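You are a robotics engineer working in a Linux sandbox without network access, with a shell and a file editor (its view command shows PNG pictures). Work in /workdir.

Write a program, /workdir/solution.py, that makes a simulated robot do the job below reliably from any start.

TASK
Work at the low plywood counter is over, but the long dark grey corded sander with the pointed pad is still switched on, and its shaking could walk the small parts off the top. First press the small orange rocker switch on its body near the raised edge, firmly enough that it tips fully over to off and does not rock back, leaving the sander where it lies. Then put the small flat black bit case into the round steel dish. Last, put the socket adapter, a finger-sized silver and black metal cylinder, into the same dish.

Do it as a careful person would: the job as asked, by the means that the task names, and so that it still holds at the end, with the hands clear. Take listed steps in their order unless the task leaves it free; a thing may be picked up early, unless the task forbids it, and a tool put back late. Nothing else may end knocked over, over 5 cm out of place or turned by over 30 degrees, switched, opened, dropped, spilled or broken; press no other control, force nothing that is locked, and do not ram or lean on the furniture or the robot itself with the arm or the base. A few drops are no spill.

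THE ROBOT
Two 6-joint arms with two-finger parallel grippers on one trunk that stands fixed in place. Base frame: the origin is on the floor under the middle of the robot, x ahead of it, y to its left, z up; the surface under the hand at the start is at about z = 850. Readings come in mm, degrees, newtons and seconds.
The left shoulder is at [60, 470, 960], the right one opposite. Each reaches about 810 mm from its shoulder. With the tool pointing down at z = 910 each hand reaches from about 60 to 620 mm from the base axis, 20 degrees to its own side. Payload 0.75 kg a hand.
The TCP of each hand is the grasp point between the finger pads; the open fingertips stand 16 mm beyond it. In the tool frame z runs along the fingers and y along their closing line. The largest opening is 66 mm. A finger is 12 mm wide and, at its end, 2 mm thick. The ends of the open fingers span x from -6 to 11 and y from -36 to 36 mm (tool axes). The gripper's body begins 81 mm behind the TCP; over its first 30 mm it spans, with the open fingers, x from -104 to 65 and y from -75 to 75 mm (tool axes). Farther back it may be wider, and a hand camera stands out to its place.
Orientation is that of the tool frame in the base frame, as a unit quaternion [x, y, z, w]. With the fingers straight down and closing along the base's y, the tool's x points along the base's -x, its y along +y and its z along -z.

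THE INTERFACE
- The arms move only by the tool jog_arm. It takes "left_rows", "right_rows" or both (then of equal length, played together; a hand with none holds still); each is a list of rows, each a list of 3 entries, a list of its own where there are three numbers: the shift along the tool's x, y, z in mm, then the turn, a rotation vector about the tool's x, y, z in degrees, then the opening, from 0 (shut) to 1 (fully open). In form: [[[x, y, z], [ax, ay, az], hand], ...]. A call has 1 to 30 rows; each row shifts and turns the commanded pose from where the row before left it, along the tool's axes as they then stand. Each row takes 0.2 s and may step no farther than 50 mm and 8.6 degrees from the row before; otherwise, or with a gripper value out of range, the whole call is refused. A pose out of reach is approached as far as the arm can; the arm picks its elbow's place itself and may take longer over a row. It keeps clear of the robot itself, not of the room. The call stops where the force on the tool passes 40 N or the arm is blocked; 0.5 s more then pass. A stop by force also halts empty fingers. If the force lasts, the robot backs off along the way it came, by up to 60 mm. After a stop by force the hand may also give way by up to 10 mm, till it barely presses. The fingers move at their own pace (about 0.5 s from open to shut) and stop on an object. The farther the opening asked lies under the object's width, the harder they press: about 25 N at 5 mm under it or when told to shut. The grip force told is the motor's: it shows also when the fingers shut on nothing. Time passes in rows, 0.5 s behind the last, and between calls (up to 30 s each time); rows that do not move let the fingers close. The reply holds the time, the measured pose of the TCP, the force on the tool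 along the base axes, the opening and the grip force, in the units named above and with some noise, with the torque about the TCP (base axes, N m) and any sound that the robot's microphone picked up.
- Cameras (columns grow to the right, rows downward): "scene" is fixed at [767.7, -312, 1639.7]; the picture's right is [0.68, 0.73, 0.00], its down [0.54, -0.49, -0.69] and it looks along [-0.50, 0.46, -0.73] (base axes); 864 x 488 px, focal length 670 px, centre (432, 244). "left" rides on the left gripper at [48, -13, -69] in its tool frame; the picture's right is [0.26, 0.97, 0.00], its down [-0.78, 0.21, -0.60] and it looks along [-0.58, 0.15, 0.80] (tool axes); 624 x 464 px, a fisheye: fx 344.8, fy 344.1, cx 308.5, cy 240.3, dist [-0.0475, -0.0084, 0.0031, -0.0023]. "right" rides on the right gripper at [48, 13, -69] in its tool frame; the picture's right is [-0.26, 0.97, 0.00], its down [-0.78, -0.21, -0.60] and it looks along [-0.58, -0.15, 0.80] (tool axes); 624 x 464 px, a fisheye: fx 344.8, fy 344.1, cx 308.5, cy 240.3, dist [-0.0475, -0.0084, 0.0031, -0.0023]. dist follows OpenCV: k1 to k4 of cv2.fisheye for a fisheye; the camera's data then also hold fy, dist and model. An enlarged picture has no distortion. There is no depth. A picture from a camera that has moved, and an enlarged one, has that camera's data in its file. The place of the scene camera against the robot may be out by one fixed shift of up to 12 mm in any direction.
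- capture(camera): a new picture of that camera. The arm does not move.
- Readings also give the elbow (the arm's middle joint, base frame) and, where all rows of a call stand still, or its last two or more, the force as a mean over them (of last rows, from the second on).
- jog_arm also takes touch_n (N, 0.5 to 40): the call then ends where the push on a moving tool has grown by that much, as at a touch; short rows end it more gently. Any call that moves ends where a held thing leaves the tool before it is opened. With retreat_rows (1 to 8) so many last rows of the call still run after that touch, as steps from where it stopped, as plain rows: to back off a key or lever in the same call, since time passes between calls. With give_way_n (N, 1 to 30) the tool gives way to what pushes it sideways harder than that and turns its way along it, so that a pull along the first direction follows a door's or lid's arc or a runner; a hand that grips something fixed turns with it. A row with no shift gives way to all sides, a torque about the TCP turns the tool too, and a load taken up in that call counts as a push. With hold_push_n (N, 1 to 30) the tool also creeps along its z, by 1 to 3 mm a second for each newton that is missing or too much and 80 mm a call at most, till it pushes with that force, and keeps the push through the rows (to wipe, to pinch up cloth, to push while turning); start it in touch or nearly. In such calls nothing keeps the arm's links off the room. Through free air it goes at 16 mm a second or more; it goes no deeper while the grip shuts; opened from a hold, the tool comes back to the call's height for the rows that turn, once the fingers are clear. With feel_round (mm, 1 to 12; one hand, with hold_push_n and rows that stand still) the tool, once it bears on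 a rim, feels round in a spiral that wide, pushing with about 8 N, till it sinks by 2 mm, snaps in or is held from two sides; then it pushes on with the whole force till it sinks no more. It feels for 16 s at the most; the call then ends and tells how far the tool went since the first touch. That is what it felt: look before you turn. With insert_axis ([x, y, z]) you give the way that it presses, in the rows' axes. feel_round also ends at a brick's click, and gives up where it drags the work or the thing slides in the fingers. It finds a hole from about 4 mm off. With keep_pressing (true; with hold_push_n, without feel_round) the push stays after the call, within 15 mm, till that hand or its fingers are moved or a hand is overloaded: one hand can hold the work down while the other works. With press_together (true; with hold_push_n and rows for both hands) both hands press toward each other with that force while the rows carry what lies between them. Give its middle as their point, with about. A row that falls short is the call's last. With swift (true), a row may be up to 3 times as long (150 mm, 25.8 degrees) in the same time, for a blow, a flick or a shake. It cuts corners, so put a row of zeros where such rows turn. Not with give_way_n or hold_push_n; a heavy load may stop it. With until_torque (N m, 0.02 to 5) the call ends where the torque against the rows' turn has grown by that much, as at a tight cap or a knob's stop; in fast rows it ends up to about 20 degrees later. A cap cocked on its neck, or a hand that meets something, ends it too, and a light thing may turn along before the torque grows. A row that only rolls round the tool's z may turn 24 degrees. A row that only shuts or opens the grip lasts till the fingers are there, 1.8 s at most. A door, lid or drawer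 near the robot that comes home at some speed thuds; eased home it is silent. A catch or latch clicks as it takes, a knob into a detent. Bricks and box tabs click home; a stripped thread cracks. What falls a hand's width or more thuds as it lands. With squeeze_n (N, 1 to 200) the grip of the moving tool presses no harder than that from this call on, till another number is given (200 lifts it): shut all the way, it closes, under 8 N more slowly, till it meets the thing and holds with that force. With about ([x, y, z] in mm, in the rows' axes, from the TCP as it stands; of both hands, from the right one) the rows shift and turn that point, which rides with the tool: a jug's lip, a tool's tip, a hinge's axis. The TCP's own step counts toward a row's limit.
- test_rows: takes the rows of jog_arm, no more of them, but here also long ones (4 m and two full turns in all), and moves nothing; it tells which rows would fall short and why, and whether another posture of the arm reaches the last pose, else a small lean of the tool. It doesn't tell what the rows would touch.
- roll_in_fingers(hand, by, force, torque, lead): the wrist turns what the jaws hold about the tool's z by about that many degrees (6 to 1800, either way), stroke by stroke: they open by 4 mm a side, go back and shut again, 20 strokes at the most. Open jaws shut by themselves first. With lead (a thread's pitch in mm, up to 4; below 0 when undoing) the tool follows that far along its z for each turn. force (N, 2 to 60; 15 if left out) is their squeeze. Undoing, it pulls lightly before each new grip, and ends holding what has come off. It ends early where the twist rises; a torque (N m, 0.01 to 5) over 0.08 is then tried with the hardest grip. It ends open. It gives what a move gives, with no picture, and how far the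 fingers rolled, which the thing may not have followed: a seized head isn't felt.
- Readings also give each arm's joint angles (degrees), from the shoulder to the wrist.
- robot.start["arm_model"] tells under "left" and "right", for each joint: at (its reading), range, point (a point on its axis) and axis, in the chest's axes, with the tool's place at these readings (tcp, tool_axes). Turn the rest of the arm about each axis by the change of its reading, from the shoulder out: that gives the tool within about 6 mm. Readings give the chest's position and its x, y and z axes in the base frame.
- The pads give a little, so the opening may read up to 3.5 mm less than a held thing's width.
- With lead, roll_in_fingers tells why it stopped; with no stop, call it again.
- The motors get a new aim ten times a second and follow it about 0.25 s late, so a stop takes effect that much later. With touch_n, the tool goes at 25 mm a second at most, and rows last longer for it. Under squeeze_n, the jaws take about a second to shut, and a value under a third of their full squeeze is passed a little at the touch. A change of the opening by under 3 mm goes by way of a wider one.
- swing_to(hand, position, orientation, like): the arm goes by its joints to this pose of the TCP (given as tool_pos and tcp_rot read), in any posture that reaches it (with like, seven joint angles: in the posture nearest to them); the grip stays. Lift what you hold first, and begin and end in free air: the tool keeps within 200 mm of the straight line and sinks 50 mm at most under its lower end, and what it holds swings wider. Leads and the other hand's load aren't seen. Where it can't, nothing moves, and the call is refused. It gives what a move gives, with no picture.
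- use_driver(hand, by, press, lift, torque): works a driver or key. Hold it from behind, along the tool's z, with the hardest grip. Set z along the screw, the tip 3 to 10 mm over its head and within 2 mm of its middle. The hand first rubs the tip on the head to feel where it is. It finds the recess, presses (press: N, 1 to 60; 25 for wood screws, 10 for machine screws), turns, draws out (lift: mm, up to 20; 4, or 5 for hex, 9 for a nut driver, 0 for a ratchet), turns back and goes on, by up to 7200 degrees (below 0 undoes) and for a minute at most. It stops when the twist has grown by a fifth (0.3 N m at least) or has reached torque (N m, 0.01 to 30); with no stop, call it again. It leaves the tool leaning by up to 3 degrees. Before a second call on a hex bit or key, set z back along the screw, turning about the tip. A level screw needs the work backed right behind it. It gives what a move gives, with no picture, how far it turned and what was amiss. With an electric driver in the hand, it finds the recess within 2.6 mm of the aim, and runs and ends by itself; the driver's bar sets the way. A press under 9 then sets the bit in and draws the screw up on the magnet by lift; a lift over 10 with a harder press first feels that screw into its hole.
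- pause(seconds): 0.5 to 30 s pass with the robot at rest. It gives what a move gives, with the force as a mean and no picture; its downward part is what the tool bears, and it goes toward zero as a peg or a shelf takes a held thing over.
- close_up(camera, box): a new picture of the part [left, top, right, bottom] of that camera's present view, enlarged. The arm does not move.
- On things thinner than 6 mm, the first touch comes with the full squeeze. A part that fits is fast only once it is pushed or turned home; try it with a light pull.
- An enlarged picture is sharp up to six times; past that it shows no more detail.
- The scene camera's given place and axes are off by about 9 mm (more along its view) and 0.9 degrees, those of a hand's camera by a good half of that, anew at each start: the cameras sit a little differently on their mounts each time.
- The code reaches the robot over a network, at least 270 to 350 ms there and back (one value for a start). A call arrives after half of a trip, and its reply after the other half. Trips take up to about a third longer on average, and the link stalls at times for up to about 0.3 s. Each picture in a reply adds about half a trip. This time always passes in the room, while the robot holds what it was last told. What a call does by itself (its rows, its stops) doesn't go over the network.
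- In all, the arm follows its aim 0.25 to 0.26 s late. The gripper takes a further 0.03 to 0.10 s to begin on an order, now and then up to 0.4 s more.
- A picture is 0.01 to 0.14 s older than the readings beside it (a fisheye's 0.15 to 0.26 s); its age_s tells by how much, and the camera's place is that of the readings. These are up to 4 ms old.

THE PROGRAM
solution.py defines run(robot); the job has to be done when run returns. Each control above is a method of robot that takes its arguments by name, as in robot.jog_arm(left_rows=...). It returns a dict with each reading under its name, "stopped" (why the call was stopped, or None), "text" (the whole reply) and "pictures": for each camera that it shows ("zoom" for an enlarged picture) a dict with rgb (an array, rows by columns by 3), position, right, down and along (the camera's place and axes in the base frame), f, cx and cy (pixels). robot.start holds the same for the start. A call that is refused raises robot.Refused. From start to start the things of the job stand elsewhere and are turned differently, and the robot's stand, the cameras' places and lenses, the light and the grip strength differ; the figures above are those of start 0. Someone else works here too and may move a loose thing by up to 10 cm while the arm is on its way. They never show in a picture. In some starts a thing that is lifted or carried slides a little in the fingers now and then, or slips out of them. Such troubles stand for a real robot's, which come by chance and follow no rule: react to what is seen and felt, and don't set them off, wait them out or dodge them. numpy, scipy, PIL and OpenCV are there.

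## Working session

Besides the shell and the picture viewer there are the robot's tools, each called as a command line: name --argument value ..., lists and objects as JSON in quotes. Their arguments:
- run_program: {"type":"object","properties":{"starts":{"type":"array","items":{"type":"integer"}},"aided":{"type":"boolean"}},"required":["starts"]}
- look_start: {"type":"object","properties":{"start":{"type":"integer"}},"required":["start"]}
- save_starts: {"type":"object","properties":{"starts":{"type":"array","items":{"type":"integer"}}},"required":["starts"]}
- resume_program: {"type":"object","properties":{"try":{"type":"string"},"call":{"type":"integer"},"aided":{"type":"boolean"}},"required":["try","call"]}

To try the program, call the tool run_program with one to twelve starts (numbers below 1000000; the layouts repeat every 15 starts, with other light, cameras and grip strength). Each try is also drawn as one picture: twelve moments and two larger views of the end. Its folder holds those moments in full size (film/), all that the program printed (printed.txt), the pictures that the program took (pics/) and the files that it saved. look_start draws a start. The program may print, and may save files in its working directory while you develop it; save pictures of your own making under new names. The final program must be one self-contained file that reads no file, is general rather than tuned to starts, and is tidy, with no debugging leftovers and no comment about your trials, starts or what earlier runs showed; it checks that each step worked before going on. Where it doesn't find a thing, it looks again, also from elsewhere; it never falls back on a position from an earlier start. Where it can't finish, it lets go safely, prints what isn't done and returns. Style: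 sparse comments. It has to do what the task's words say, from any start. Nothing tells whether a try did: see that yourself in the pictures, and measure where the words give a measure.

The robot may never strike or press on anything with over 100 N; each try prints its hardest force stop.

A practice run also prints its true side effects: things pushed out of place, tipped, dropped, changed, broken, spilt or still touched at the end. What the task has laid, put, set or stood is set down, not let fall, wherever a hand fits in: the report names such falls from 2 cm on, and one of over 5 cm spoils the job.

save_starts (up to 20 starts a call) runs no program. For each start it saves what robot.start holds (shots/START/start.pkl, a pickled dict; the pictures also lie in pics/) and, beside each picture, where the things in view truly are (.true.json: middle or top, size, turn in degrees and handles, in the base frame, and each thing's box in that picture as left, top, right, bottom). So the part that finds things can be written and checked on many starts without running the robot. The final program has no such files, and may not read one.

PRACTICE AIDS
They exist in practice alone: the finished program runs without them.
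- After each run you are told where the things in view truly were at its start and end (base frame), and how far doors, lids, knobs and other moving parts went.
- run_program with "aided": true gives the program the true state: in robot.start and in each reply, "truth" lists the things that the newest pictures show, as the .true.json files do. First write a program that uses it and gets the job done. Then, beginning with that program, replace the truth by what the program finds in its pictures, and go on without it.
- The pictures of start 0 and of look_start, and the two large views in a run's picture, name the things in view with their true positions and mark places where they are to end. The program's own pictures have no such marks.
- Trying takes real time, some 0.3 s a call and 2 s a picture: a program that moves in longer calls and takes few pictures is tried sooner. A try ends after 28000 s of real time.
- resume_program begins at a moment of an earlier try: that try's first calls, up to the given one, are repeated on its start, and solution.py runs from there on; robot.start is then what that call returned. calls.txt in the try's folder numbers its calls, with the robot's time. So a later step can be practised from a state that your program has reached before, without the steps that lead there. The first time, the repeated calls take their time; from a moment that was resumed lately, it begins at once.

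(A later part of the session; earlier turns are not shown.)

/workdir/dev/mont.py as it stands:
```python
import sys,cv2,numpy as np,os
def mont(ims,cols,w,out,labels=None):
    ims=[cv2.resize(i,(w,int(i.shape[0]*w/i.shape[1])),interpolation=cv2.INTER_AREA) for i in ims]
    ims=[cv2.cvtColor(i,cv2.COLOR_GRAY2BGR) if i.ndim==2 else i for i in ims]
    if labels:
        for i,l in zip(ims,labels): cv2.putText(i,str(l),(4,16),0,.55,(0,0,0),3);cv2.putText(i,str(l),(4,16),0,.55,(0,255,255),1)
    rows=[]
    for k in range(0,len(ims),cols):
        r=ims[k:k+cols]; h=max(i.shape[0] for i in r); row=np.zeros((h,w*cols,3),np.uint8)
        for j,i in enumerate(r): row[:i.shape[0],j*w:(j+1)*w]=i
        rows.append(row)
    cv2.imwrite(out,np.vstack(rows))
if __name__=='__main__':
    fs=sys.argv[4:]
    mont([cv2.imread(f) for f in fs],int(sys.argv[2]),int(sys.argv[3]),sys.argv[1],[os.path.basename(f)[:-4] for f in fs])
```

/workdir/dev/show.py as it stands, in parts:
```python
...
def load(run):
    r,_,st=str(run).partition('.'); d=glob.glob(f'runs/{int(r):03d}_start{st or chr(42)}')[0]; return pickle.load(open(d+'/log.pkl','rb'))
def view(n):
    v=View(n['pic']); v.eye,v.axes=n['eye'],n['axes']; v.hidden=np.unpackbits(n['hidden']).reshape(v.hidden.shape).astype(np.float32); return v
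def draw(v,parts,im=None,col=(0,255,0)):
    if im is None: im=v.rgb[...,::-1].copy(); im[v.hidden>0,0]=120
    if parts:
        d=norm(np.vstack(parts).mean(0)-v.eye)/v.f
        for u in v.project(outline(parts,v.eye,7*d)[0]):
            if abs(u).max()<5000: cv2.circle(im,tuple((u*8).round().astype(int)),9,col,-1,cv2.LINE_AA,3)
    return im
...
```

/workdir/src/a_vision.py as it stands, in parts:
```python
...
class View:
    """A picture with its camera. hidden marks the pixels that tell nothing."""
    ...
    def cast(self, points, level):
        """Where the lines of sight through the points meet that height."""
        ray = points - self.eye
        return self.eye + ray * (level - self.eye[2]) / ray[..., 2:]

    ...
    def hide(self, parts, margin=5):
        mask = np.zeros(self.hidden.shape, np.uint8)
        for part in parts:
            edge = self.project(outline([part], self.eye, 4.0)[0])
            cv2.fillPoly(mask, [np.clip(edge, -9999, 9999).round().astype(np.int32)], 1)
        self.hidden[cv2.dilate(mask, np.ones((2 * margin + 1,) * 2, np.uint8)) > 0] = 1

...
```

View /workdir/dev/v.png

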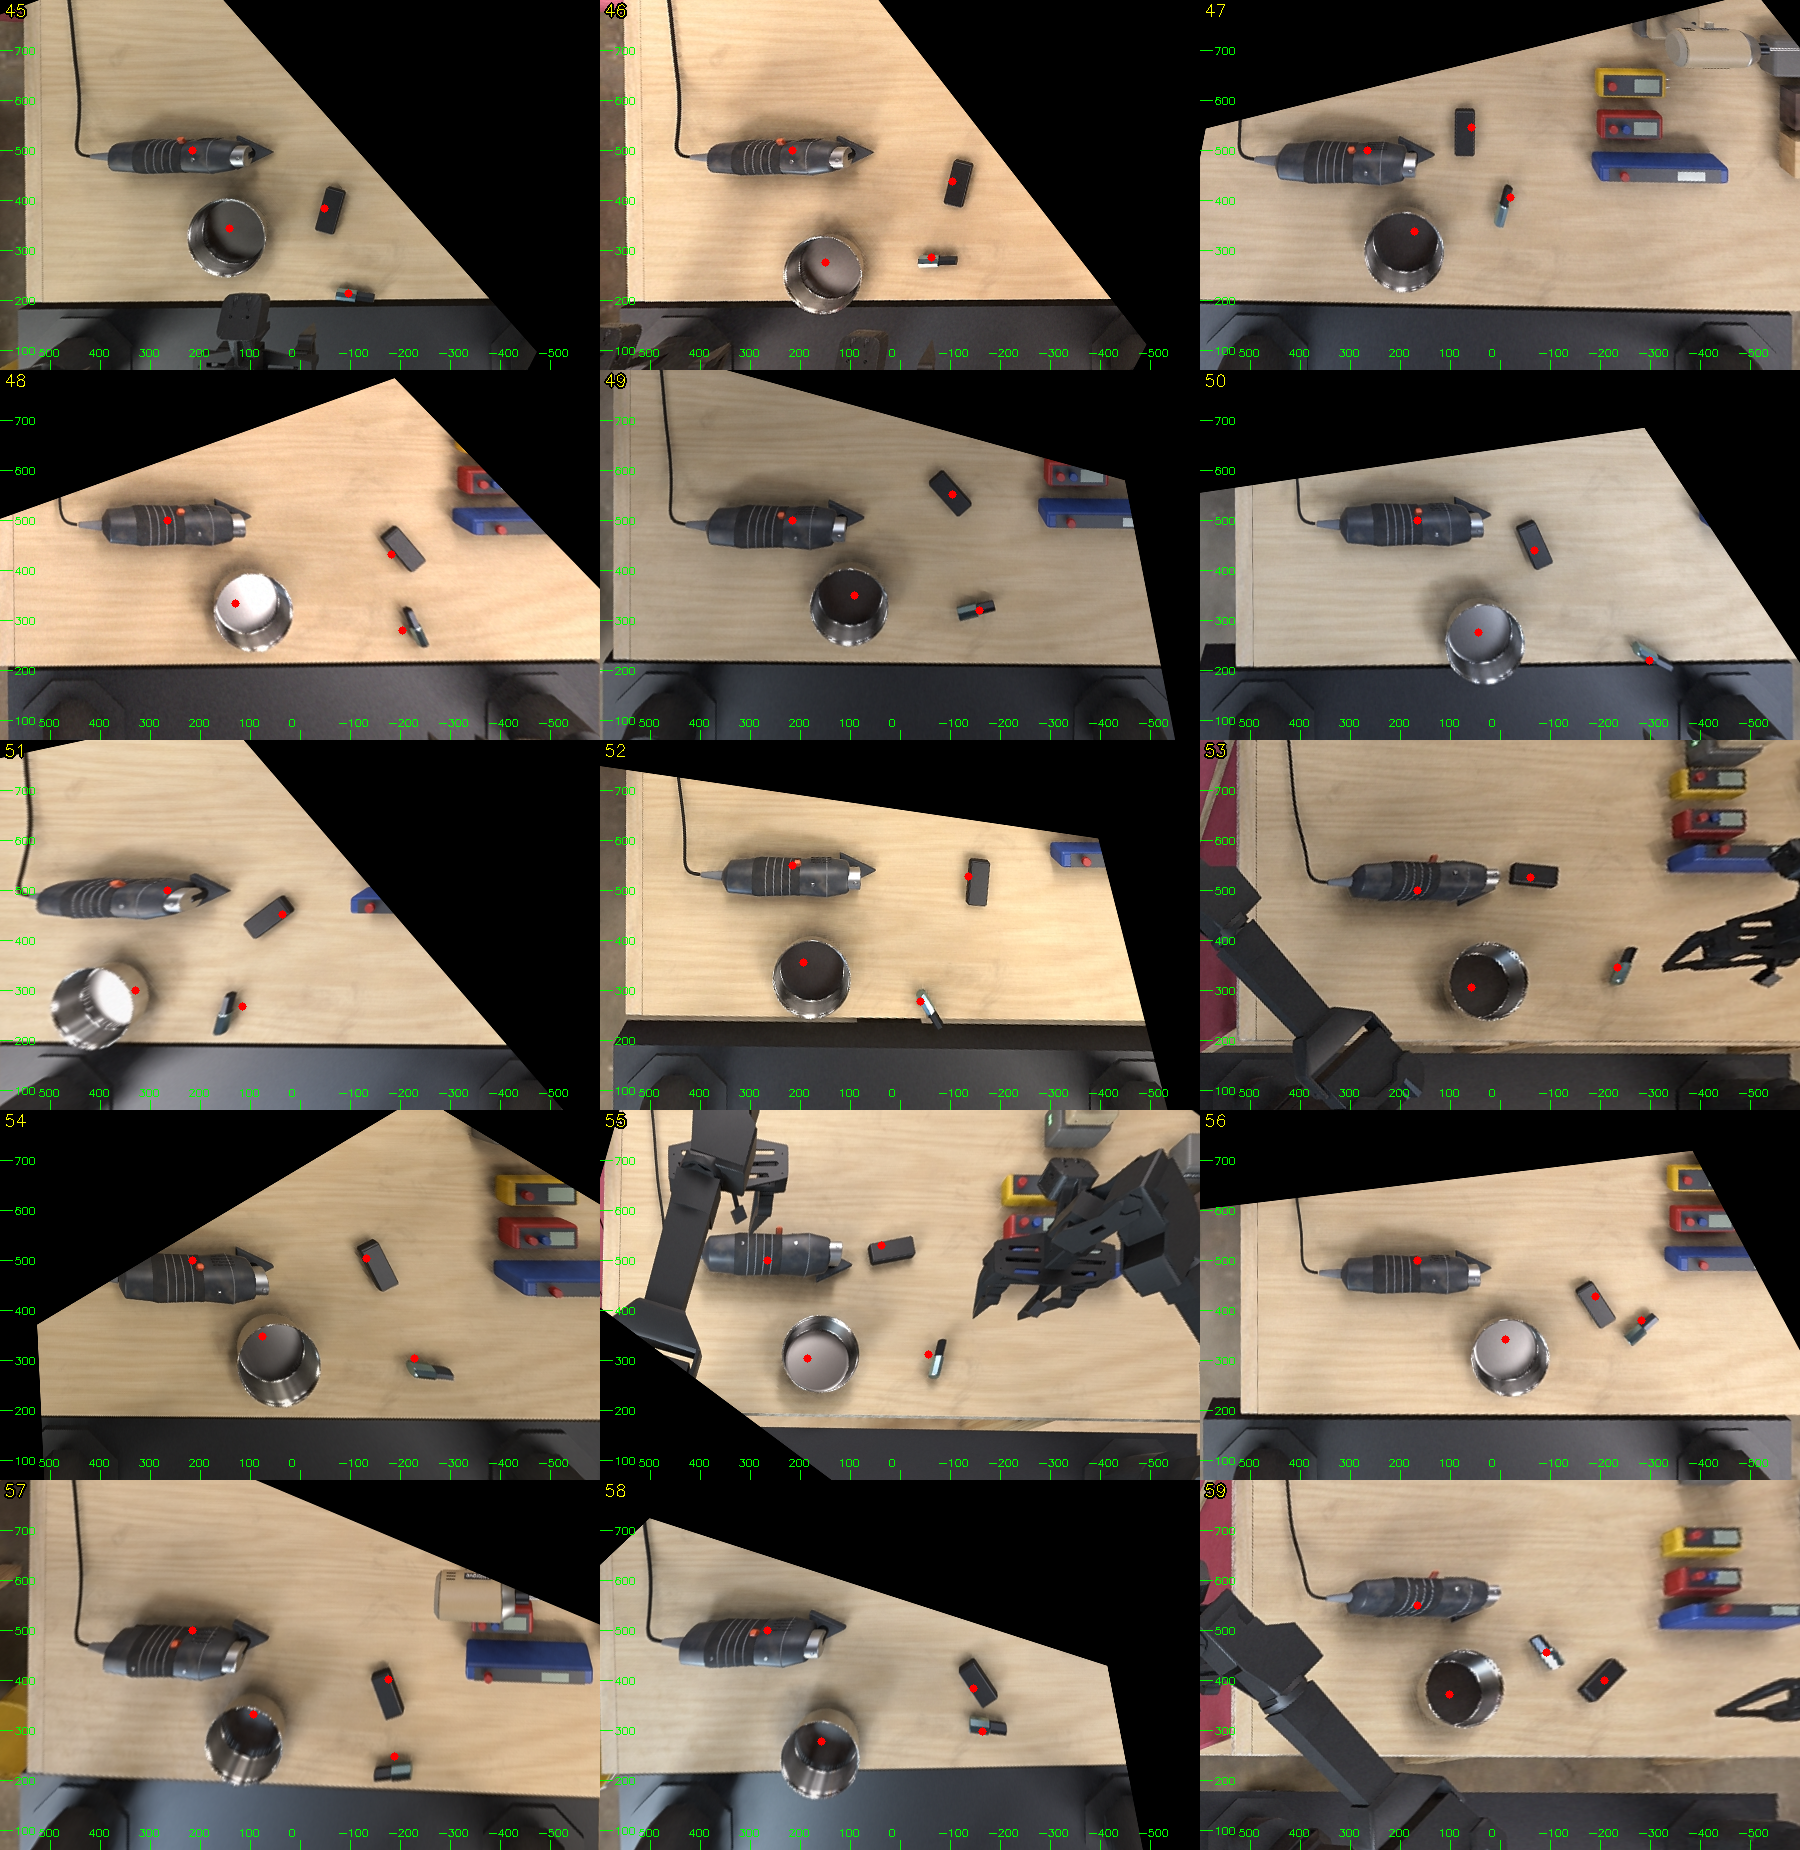

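```bash
cd /workdir; cat > dev/st.py <<'E'
import sys; sys.path.insert(0,'dev')
from show import *
from multiprocessing import Pool
N={'bit case':'bit case','socket adapter':'socket adapter','dish':'steel parts dish','sander':'detail sander'}
def one(d):
    try: log,notes=pickle.load(open(d+'/log.pkl','rb'))
    except Exception: return []
    out=[]
    for k,n in enumerate(notes):
        if n['a'][0] in('sight','spot'):
            T={}
            for e in log[:n['i']+1]: T.update({t['name']:t for t in e[2].get('truth') or [] if 'centre' in t})
            t=T.get(N[n['a'][1]])
            if not t: continue
            c=np.vstack(n['parts']); c=(c.min(0)+c.max(0))/2; v=View(n['pic']); v.eye,v.axes=n['eye'],n['axes']
            q=v.cast(c,t['centre'][2]); dist=norm(q-v.eye)
            ok=norm(q-t['centre'])<30+(0.13 if v.fisheye else .04)*dist
            out.append((d[5:],k,n['i'],n['a'][0],n['a'][1],v.fisheye,ok,n['a'][3],dist,c[2]-t['centre'][2],t['tilt']))
    return out
if __name__=='__main__':
    D=[d for r in sys.argv[1:] for d in sorted(glob.glob(f'runs/{int(r):03d}_*'))]
    L=sum(Pool(2).map(one,D,1),[]); pickle.dump(L,open('dev/st.pkl','wb'))
    np.set_printoptions(precision=2)
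    for kind,fish in(('sight',True),('spot',True),('spot',False)):
        for n in N:
            for ok in(True,False):
                m=np.sort([l[7] for l in L if l[3:7]==(kind,n,fish,ok)])
                if len(m): print(kind,fish,n,ok,len(m),m[:14] if ok else m[::-1][:14])
E
python3 dev/st.py 13 14 15; echo; python3 dev/st.py 16
```

```text
sight True bit case True 175 [0.53 0.57 0.6  0.7  0.8  0.84 0.84 0.85 0.86 0.86 0.87 0.89 0.9  0.9 ]
sight True socket adapter True 150 [0.57 0.59 0.6  0.6  0.62 0.62 0.62 0.64 0.64 0.66 0.67 0.67 0.67 0.68]
sight True dish True 159 [0.7  0.73 0.75 0.75 0.75 0.76 0.77 0.77 0.77 0.77 0.77 0.77 0.78 0.78]
sight True sander True 38 [0.78 0.79 0.8  0.8  0.8  0.81 0.81 0.81 0.82 0.82 0.82 0.82 0.83 0.83]
spot True bit case True 31 [0.05 0.08 0.09 0.09 0.1  0.11 0.11 0.11 0.11 0.12 0.12 0.12 0.12 0.13]
spot True bit case False 109 [0.47 0.45 0.39 0.39 0.38 0.37 0.37 0.35 0.33 0.33 0.33 0.32 0.32 0.32]
spot True socket adapter True 37 [0.09 0.1  0.12 0.13 0.13 0.13 0.14 0.14 0.15 0.15 0.15 0.15 0.15 0.15]
spot True socket adapter False 159 [0.43 0.36 0.36 0.35 0.35 0.33 0.33 0.32 0.31 0.31 0.31 0.31 0.3  0.3 ]
spot False bit case True 36 [0.99 1.   1.   1.   1.   1.   1.   1.   1.   1.   1.   1.   1.   1.  ]
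spot False socket adapter True 90 [0. 0. 0. 0. 0. 0. 0. 0. 0. 0. 0. 0. 0. 0.]
spot False socket adapter False 64 [0.29 0.23 0.23 0.16 0.04 0.03 0.02 0.02 0.02 0.01 0.01 0.   0.   0.  ]
spot False dish True 169 [0.13 0.23 0.23 0.3  0.32 0.35 0.37 0.37 0.39 0.4  0.4  0.43 0.45 0.46]
spot False dish False 11 [0.2  0.15 0.14 0.12 0.12 0.12 0.12 0.12 0.12 0.1  0.07]
spot False sander True 36 [0.6  0.6  0.61 0.65 0.67 0.68 0.69 0.69 0.69 0.69 0.71 0.71 0.72 0.73]

sight True bit case True 57 [0.25 0.25 0.29 0.29 0.58 0.86 0.9  0.93 0.95 0.96 0.97 0.98 0.98 0.98]
sight True bit case False 53 [0.67 0.65 0.63 0.61 0.58 0.58 0.57 0.57 0.57 0.57 0.56 0.56 0.56 0.56]
sight True socket adapter True 33 [0.55 0.6  0.6  0.61 0.65 0.66 0.67 0.71 0.73 0.74 0.75 0.75 0.77 0.78]
sight True dish True 149 [0.58 0.58 0.62 0.67 0.67 0.67 0.67 0.68 0.68 0.69 0.69 0.69 0.69 0.7 ]
sight True sander True 10 [0.82 0.82 0.82 0.83 0.84 0.85 0.86 0.86 0.89 0.9 ]
spot True bit case True 142 [0.06 0.07 0.08 0.08 0.09 0.09 0.1  0.1  0.1  0.1  0.11 0.11 0.11 0.11]
spot True bit case False 1754 [0.67 0.59 0.55 0.54 0.51 0.51 0.5  0.49 0.48 0.48 0.48 0.45 0.45 0.45]
spot True socket adapter True 45 [0.04 0.06 0.06 0.06 0.06 0.07 0.07 0.07 0.07 0.07 0.07 0.08 0.08 0.08]
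spot True socket adapter False 1103 [0.5  0.49 0.49 0.48 0.47 0.47 0.47 0.47 0.47 0.47 0.47 0.46 0.46 0.46]
spot True dish True 1 [0.86]
spot True dish False 1 [0.02]
spot False bit case True 42 [0.09 0.09 0.09 0.09 0.1  0.1  0.1  0.1  0.1  0.1  0.1  0.1  0.1  0.1 ]
spot False bit case False 146 [0.39 0.36 0.35 0.35 0.34 0.34 0.33 0.33 0.33 0.32 0.32 0.32 0.31 0.31]
spot False socket adapter True 29 [0.02 0.02 0.23 0.38 0.42 0.44 0.44 0.44 0.46 0.51 0.56 0.64 0.74 0.74]
spot False socket adapter False 109 [0.29 0.29 0.28 0.28 0.28 0.28 0.28 0.28 0.28 0.28 0.28 0.28 0.28 0.28]
spot False dish True 45 [0.13 0.2  0.2  0.37 0.49 0.5  0.52 0.52 0.61 0.63 0.63 0.64 0.64 0.66]
spot False dish False 16 [0.27 0.27 0.26 0.24 0.18 0.16 0.15 0.14 0.14 0.13 0.13 0.13 0.12 0.11]
spot False sander True 10 [0.33 0.64 0.7  0.71 0.71 0.75 0.75 0.76 0.76 0.77]
```

```bash
cd /workdir; cat > dev/viv.py <<'E'
import sys; sys.path.insert(0,'dev')
from show import *
from multiprocessing import Pool
L=pickle.load(open('dev/st.pkl','rb'))
def one(d):
    log,notes=pickle.load(open(f'runs/{d}/log.pkl','rb')); out=[]
    for l in L:
        if l[0]==d and l[4] in('bit case','socket adapter') and (l[7]>0.5 or (not l[6] and l[7]>(0.44 if l[5] else .29))):
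            n=notes[l[1]]; v=view(n); h=v.hidden.copy(); o=v.off_wood; v.hidden[:]=0; v.hide(n['parts'],0); m=(v.hidden>0)&(h==0); o=o[m]
            if len(o)<20: continue
            out.append((*l,(o[:,1]<-.85).mean(),(o[:,1]<-1).mean(),(o[:,1]>.25).mean(),(o[:,2]<-.18).mean(),np.percentile(o[:,1],3),np.percentile(o[:,1],97),np.percentile(o[:,2],3)))
    return out
if __name__=='__main__':
    cv2.setNumThreads(1)
    R=sum(Pool(2).map(one,sorted({l[0] for l in L}),1),[]); pickle.dump(R,open('dev/viv.pkl','wb'))
    np.set_printoptions(precision=2)
    for n in('bit case','socket adapter'):
      for fish in (True,False):
        for ok in(True,False):
            A=np.array([r[11:] for r in R if r[4]==n and r[6]==ok and r[5]==fish])
            if len(A): print(n,fish,ok,len(A)); print(np.percentile(A,[0,5,50,95,100],axis=0))
E
python3 dev/st.py 13 14 15 16 >/dev/null; python3 dev/viv.py
```

```text
bit case True True 239
[[ 0.    0.    0.    0.   -0.45 -0.1  -0.1 ]
 [ 0.    0.    0.    0.   -0.4  -0.08 -0.09]
 [ 0.    0.    0.    0.   -0.36 -0.03 -0.07]
 [ 0.    0.    0.    0.   -0.33 -0.   -0.06]
 [ 0.    0.    0.    0.   -0.28  0.04 -0.05]]
bit case True False 59
[[ 0.    0.    0.    0.   -1.24 -0.36 -0.55]
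 [ 0.    0.    0.    0.   -1.24 -0.33 -0.55]
 [ 0.1   0.06  0.1   0.06 -1.1   0.7  -0.42]
 [ 0.22  0.15  0.18  0.2  -0.36  0.83 -0.06]
 [ 0.23  0.16  0.23  0.2  -0.3   0.83 -0.05]]
bit case False True 49
[[ 0.    0.    0.    0.   -0.42 -0.06 -0.09]
 [ 0.    0.    0.    0.   -0.4  -0.04 -0.08]
 [ 0.    0.    0.    0.   -0.35  0.01 -0.07]
 [ 0.    0.    0.    0.   -0.32  0.05 -0.06]
 [ 0.    0.    0.    0.   -0.29  0.09 -0.06]]
bit case False False 16
[[ 0.    0.    0.    0.   -0.44 -0.06 -0.09]
 [ 0.    0.    0.    0.   -0.43 -0.06 -0.08]
 [ 0.    0.    0.    0.   -0.38 -0.03 -0.07]
 [ 0.    0.    0.    0.   -0.37  0.   -0.06]
 [ 0.    0.    0.    0.   -0.37  0.01 -0.06]]
socket adapter True True 185
[[ 0.    0.    0.    0.   -0.78 -0.17 -0.1 ]
 [ 0.    0.    0.    0.   -0.66 -0.15 -0.08]
 [ 0.    0.    0.    0.   -0.58 -0.05 -0.07]
 [ 0.    0.    0.    0.   -0.51 -0.01 -0.05]
 [ 0.01  0.    0.    0.   -0.49  0.01 -0.04]]
socket adapter True False 35
[[ 0.    0.    0.    0.   -1.24 -0.21 -0.44]
 [ 0.    0.    0.01  0.04 -1.23 -0.2  -0.43]
 [ 0.07  0.03  0.06  0.14 -0.99  0.46 -0.41]
 [ 0.34  0.24  0.13  0.18 -0.41  0.49 -0.18]
 [ 0.34  0.25  0.13  0.19 -0.41  0.5  -0.06]]
socket adapter False True 84
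[[ 0.    0.    0.    0.   -0.69 -0.09 -0.08]
 [ 0.    0.    0.    0.   -0.61 -0.06 -0.08]
 [ 0.    0.    0.    0.   -0.56 -0.01 -0.06]
 [ 0.    0.    0.    0.   -0.47  0.04 -0.05]
 [ 0.    0.    0.    0.   -0.46  0.09 -0.04]]
socket adapter False False 1
[[ 0.    0.    0.    0.   -0.57 -0.08 -0.07]
 [ 0.    0.    0.    0.   -0.57 -0.08 -0.07]
 [ 0.    0.    0.    0.   -0.57 -0.08 -0.07]
 [ 0.    0.    0.    0.   -0.57 -0.08 -0.07]
 [ 0.    0.    0.    0.   -0.57 -0.08 -0.07]]
```

```bash
cd /workdir; cat > dev/viv2.py <<'E'
import sys; sys.path.insert(0,'dev')
from show import *
R=pickle.load(open('dev/viv.pkl','rb'))
B=[r for r in R if not r[6] and r[11]+r[13]+r[14]<.08]
ims=[];lab=[];seen=set()
for r in sorted(B,key=lambda r:-r[7]):
    key=(r[0],r[3],r[4],r[5],round(r[8]/10))
    if key in seen: continue
    seen.add(key); print(r[:6],np.round(r[7:15],2).tolist())
    n=pickle.load(open(f'runs/{r[0]}/log.pkl','rb'))[1][r[1]]; ims.append(draw(view(n),n['parts'])); lab.append(f'{r[0]} {r[2]} {r[3]} {r[4]} {r[7]:.2f}')
mont(ims[:12],3,600,'dev/v.png',lab)
E
python3 dev/viv2.py
```

```text
('016_start59', 81, 161, 'sight', 'bit case', True) [0.63, 1617.38, 816.99, 0.0, 0.0, 0.0, 0.03, 0.04]
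('016_start59', 69, 126, 'sight', 'bit case', True) [0.57, 1486.74, 816.92, 0.0, 0.0, 0.0, 0.04, 0.04]
('016_start59', 73, 137, 'sight', 'bit case', True) [0.56, 1613.99, 817.41, 0.0, 0.0, 0.0, 0.03, 0.04]
('016_start49', 905, 558, 'spot', 'bit case', True) [0.55, 381.4, -7.39, 153.0, 0.0, 0.0, 0.0, 0.0]
('016_start51', 125, 116, 'spot', 'bit case', True) [0.54, 357.99, -22.58, 90.0, 0.0, 0.0, 0.0, 0.01]
('016_start56', 115, 199, 'spot', 'socket adapter', True) [0.49, 395.98, 4.16, 68.0, 0.0, 0.0, 0.0, 0.0]
('015_start37', 42, 111, 'spot', 'bit case', True) [0.47, 225.53, -11.56, 0.0, 0.0, 0.0, 0.0, 0.0]
('013_start22', 30, 96, 'spot', 'bit case', True) [0.45, 223.22, -14.8, 0.0, 0.0, 0.0, 0.0, 0.0]
('016_start59', 31, 71, 'spot', 'bit case', False) [0.39, 1936.95, 803.66, 0.0, 0.0, 0.0, 0.0, 0.0]
('016_start59', 135, 205, 'spot', 'bit case', False) [0.36, 2491.17, 802.98, 0.0, 0.0, 0.0, 0.0, 0.0]
('016_start51', 30, 57, 'spot', 'bit case', False) [0.33, 1287.84, -15.65, 90.0, 0.0, 0.0, 0.0, 0.0]
('016_start50', 495, 346, 'spot', 'bit case', False) [0.3, 991.86, -13.56, 90.0, 0.0, 0.0, 0.0, 0.0]
('015_start46', 15, 35, 'spot', 'socket adapter', False) [0.29, 906.41, 0.88, 0.0, 0.0, 0.0, 0.0, 0.0]
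```

View /workdir/dev/v.png

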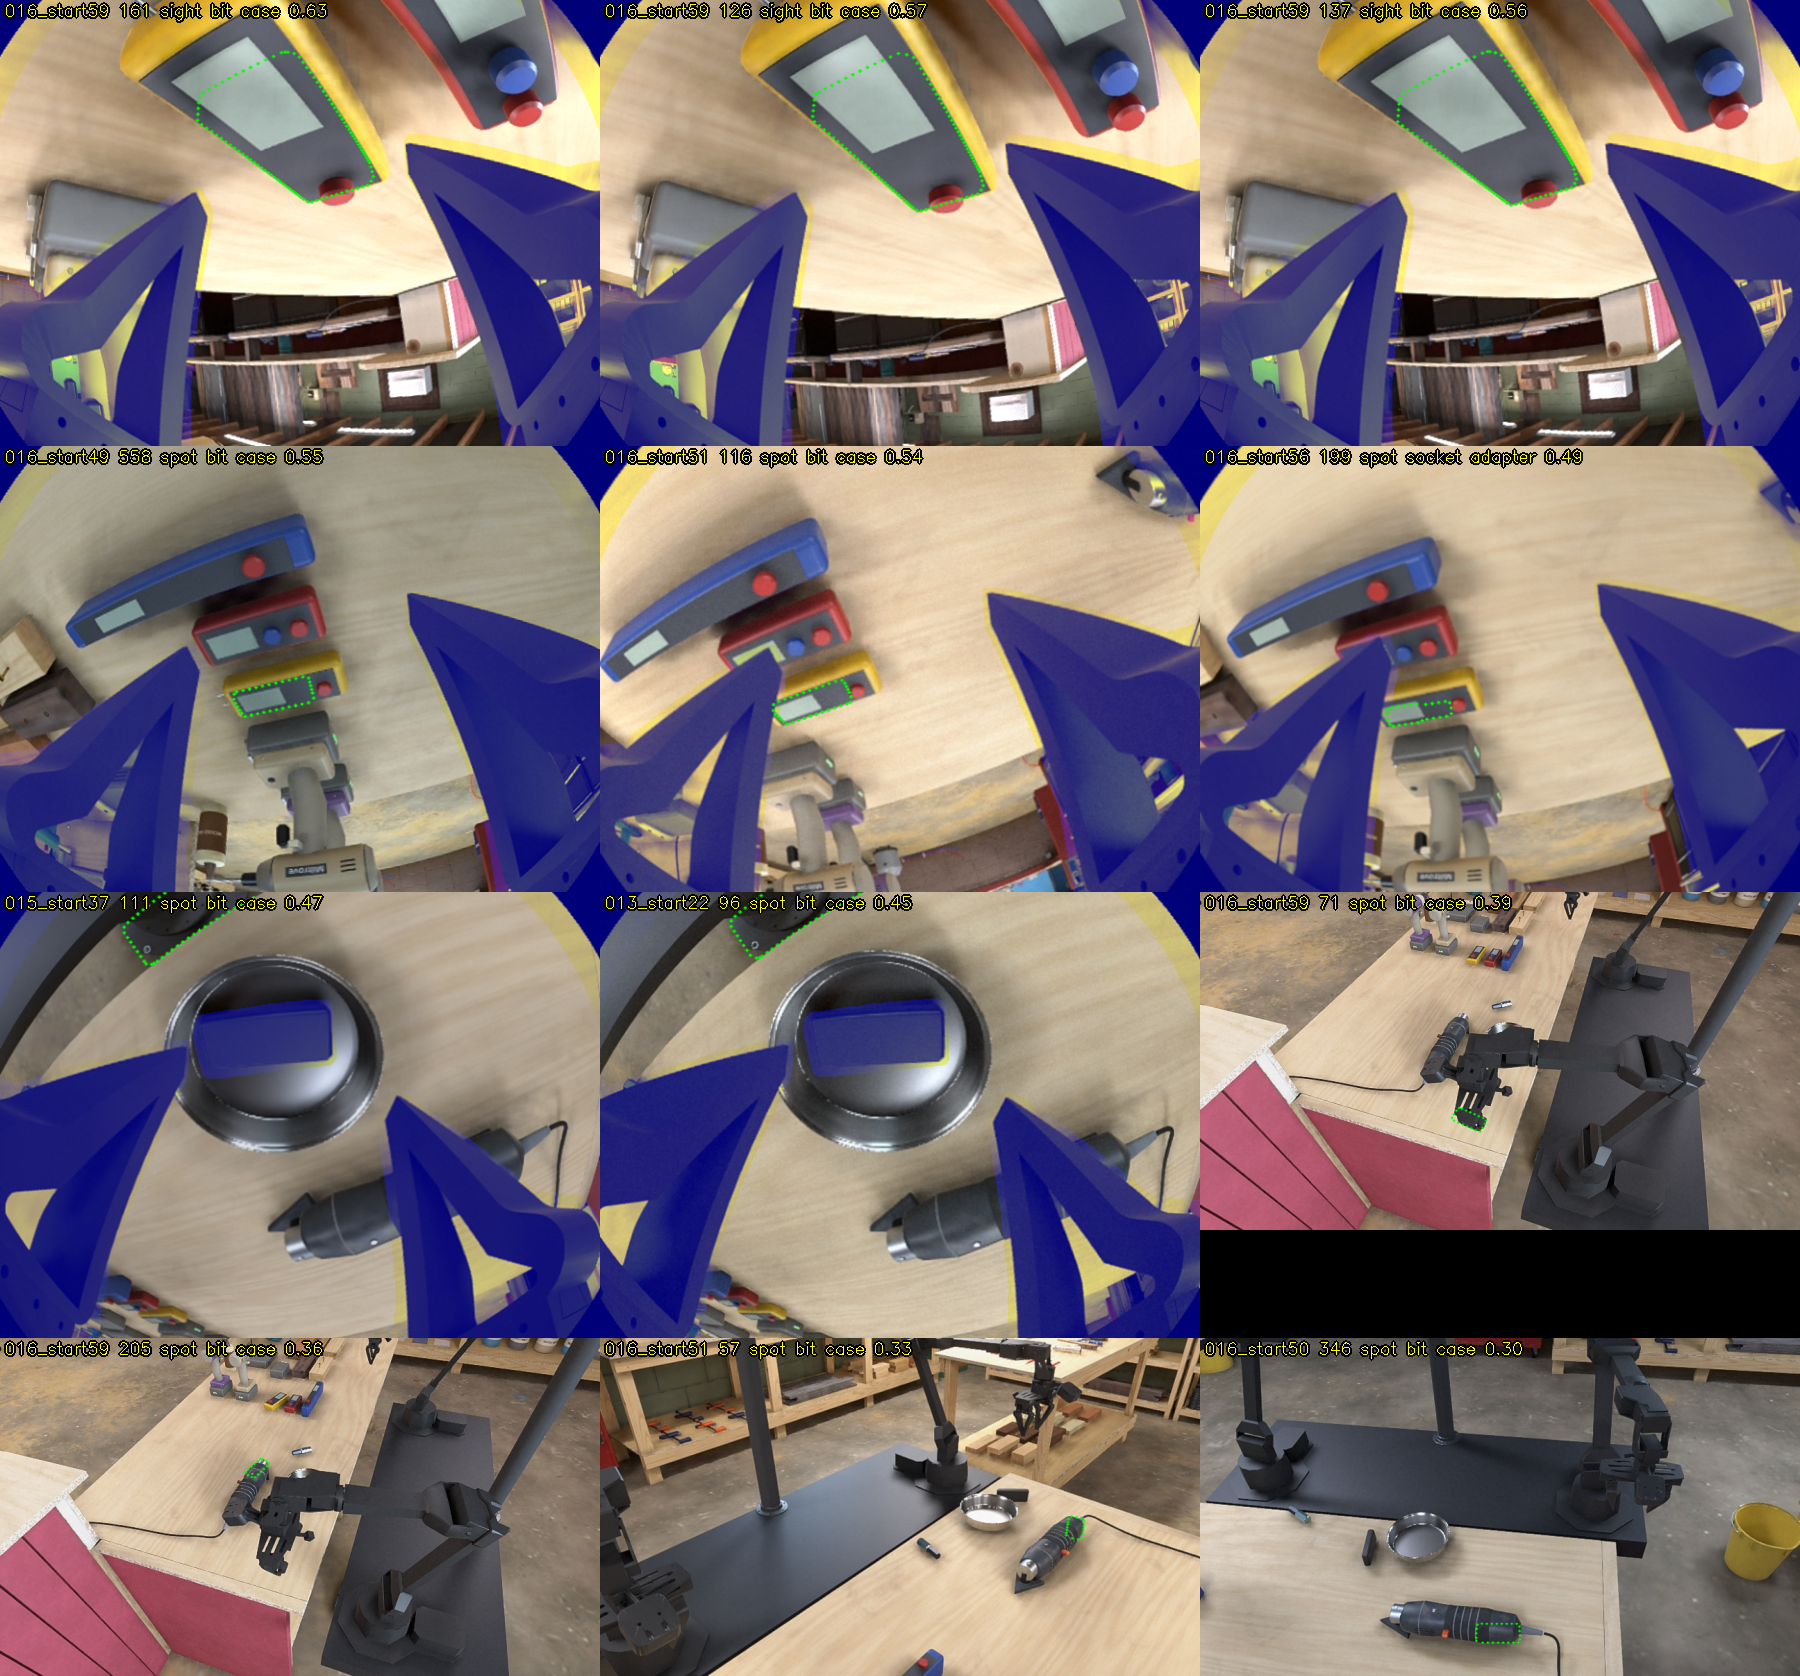

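```bash
cd /workdir; grep -E ' # (sight|SETBACK|DROP|inside)|TRUE bit' runs/016_start48/trace.txt | sh dev/f | head -30; cat > dev/t1.py <<'E'
import sys; sys.path.insert(0,'dev')
from show import *
log,notes=load('16.48'); ims=[];lab=[];seen=set()
for n in notes:
    if n['a'][:2]==['spot','bit case'] and n['i']>40 and n['i'] not in seen:
        seen.add(n['i']); ims.append(draw(view(n),n['parts'])); lab.append(f"{n['i']} {n['a'][3]:.2f}")
mont(ims[:6],3,600,'dev/v.png',lab)
E
python3 dev/t1.py
```

```text
5 # sight sander [498.7 249.9 877.8] -86.92 0.83 0.95 [ 2.3 0.3 -0. ]
25 # sight dish [329.7 140. 876.1] -3.54 0.81 0.77 [-1.6 1.1 0. ]
27 # sight bit case [ 434.8 -180.8 862.6] 39.6 0.99 1.0 [-0.9 1. 0. ]
30 # sight bit case [ 433.2 -180.5 861.4] 39.7 0.98 1.0 [-1.2 1.5 0. ]
32 # sight bit case [ 431.6 -181.1 861.1] 40.59 0.99 1.0 [-0.6 0.3 0. ]
41 TRUE bit case [431.0, -185.0, 923.0] -140.0 0
42 TRUE bit case [431.0, -185.0, 923.0] -140.0 1
42 # DROP bit case 90 0 66.21 [291.2 54.4 872.9]
43 TRUE bit case [298.0, 45.0, 924.0] -116.0 1
44 TRUE bit case [294.0, 48.0, 925.0] -115.0 0
45 TRUE bit case [295.0, 17.0, 890.0] -104.0 90
46 TRUE bit case [286.0, 18.0, 890.0] -107.0 85
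46 # SETBACK the bit case is not in the fingers
47 TRUE bit case [288.0, 17.0, 889.0] -107.0 90
48 TRUE bit case [288.0, 16.0, 889.0] -107.0 90
50 # sight dish [325. 137.5 870.2] -6.73 0.82 0.88 [ 0.5 -0.3 0. ]
50 # inside bit case [ 8. -20. 1.] 88.0 0.2
52 # sight dish [324.8 137.1 874. ] -10.36 0.87 0.88 [-0.5 -0.3 0. ]
52 # inside bit case [ 7. -30. 1.] 164.0 0.17
69 # sight dish [325.7 137.2 871.1] -13.18 0.83 0.86 [ 0.7 0.3 -0. ]
71 # sight bit case [ 497. -279.3 866.5] 90.05 0.67 1.0 [ 1. -0.5 0. ]
74 # sight bit case [ 498.4 -297.5 876.8] 89.49 0.56 1.0 [-0.5 0.9 0. ]
76 # sight bit case [ 498.3 -300.4 878.6] 89.35 0.57 0.97 [-2.1 0.5 0. ]
88 TRUE bit case [285.0, 17.0, 889.0] -108.0 85
89 TRUE bit case [235.0, 41.0, 858.0] -108.0 0
90 TRUE bit case [232.0, 43.0, 858.0] -112.0 0
94 # SETBACK the bit case catches on something
116 TRUE bit case [231.0, 43.0, 858.0] -113.0 0
118 # sight bit case [ 495.8 -294. 849.1] 90.56 0.55 1.0 [ 0.9 -0.9 0. ]
120 # sight bit case [ 496. -304.8 866.2] 90.18 0.51 1.0 [-1.5 0. 0. ]
```

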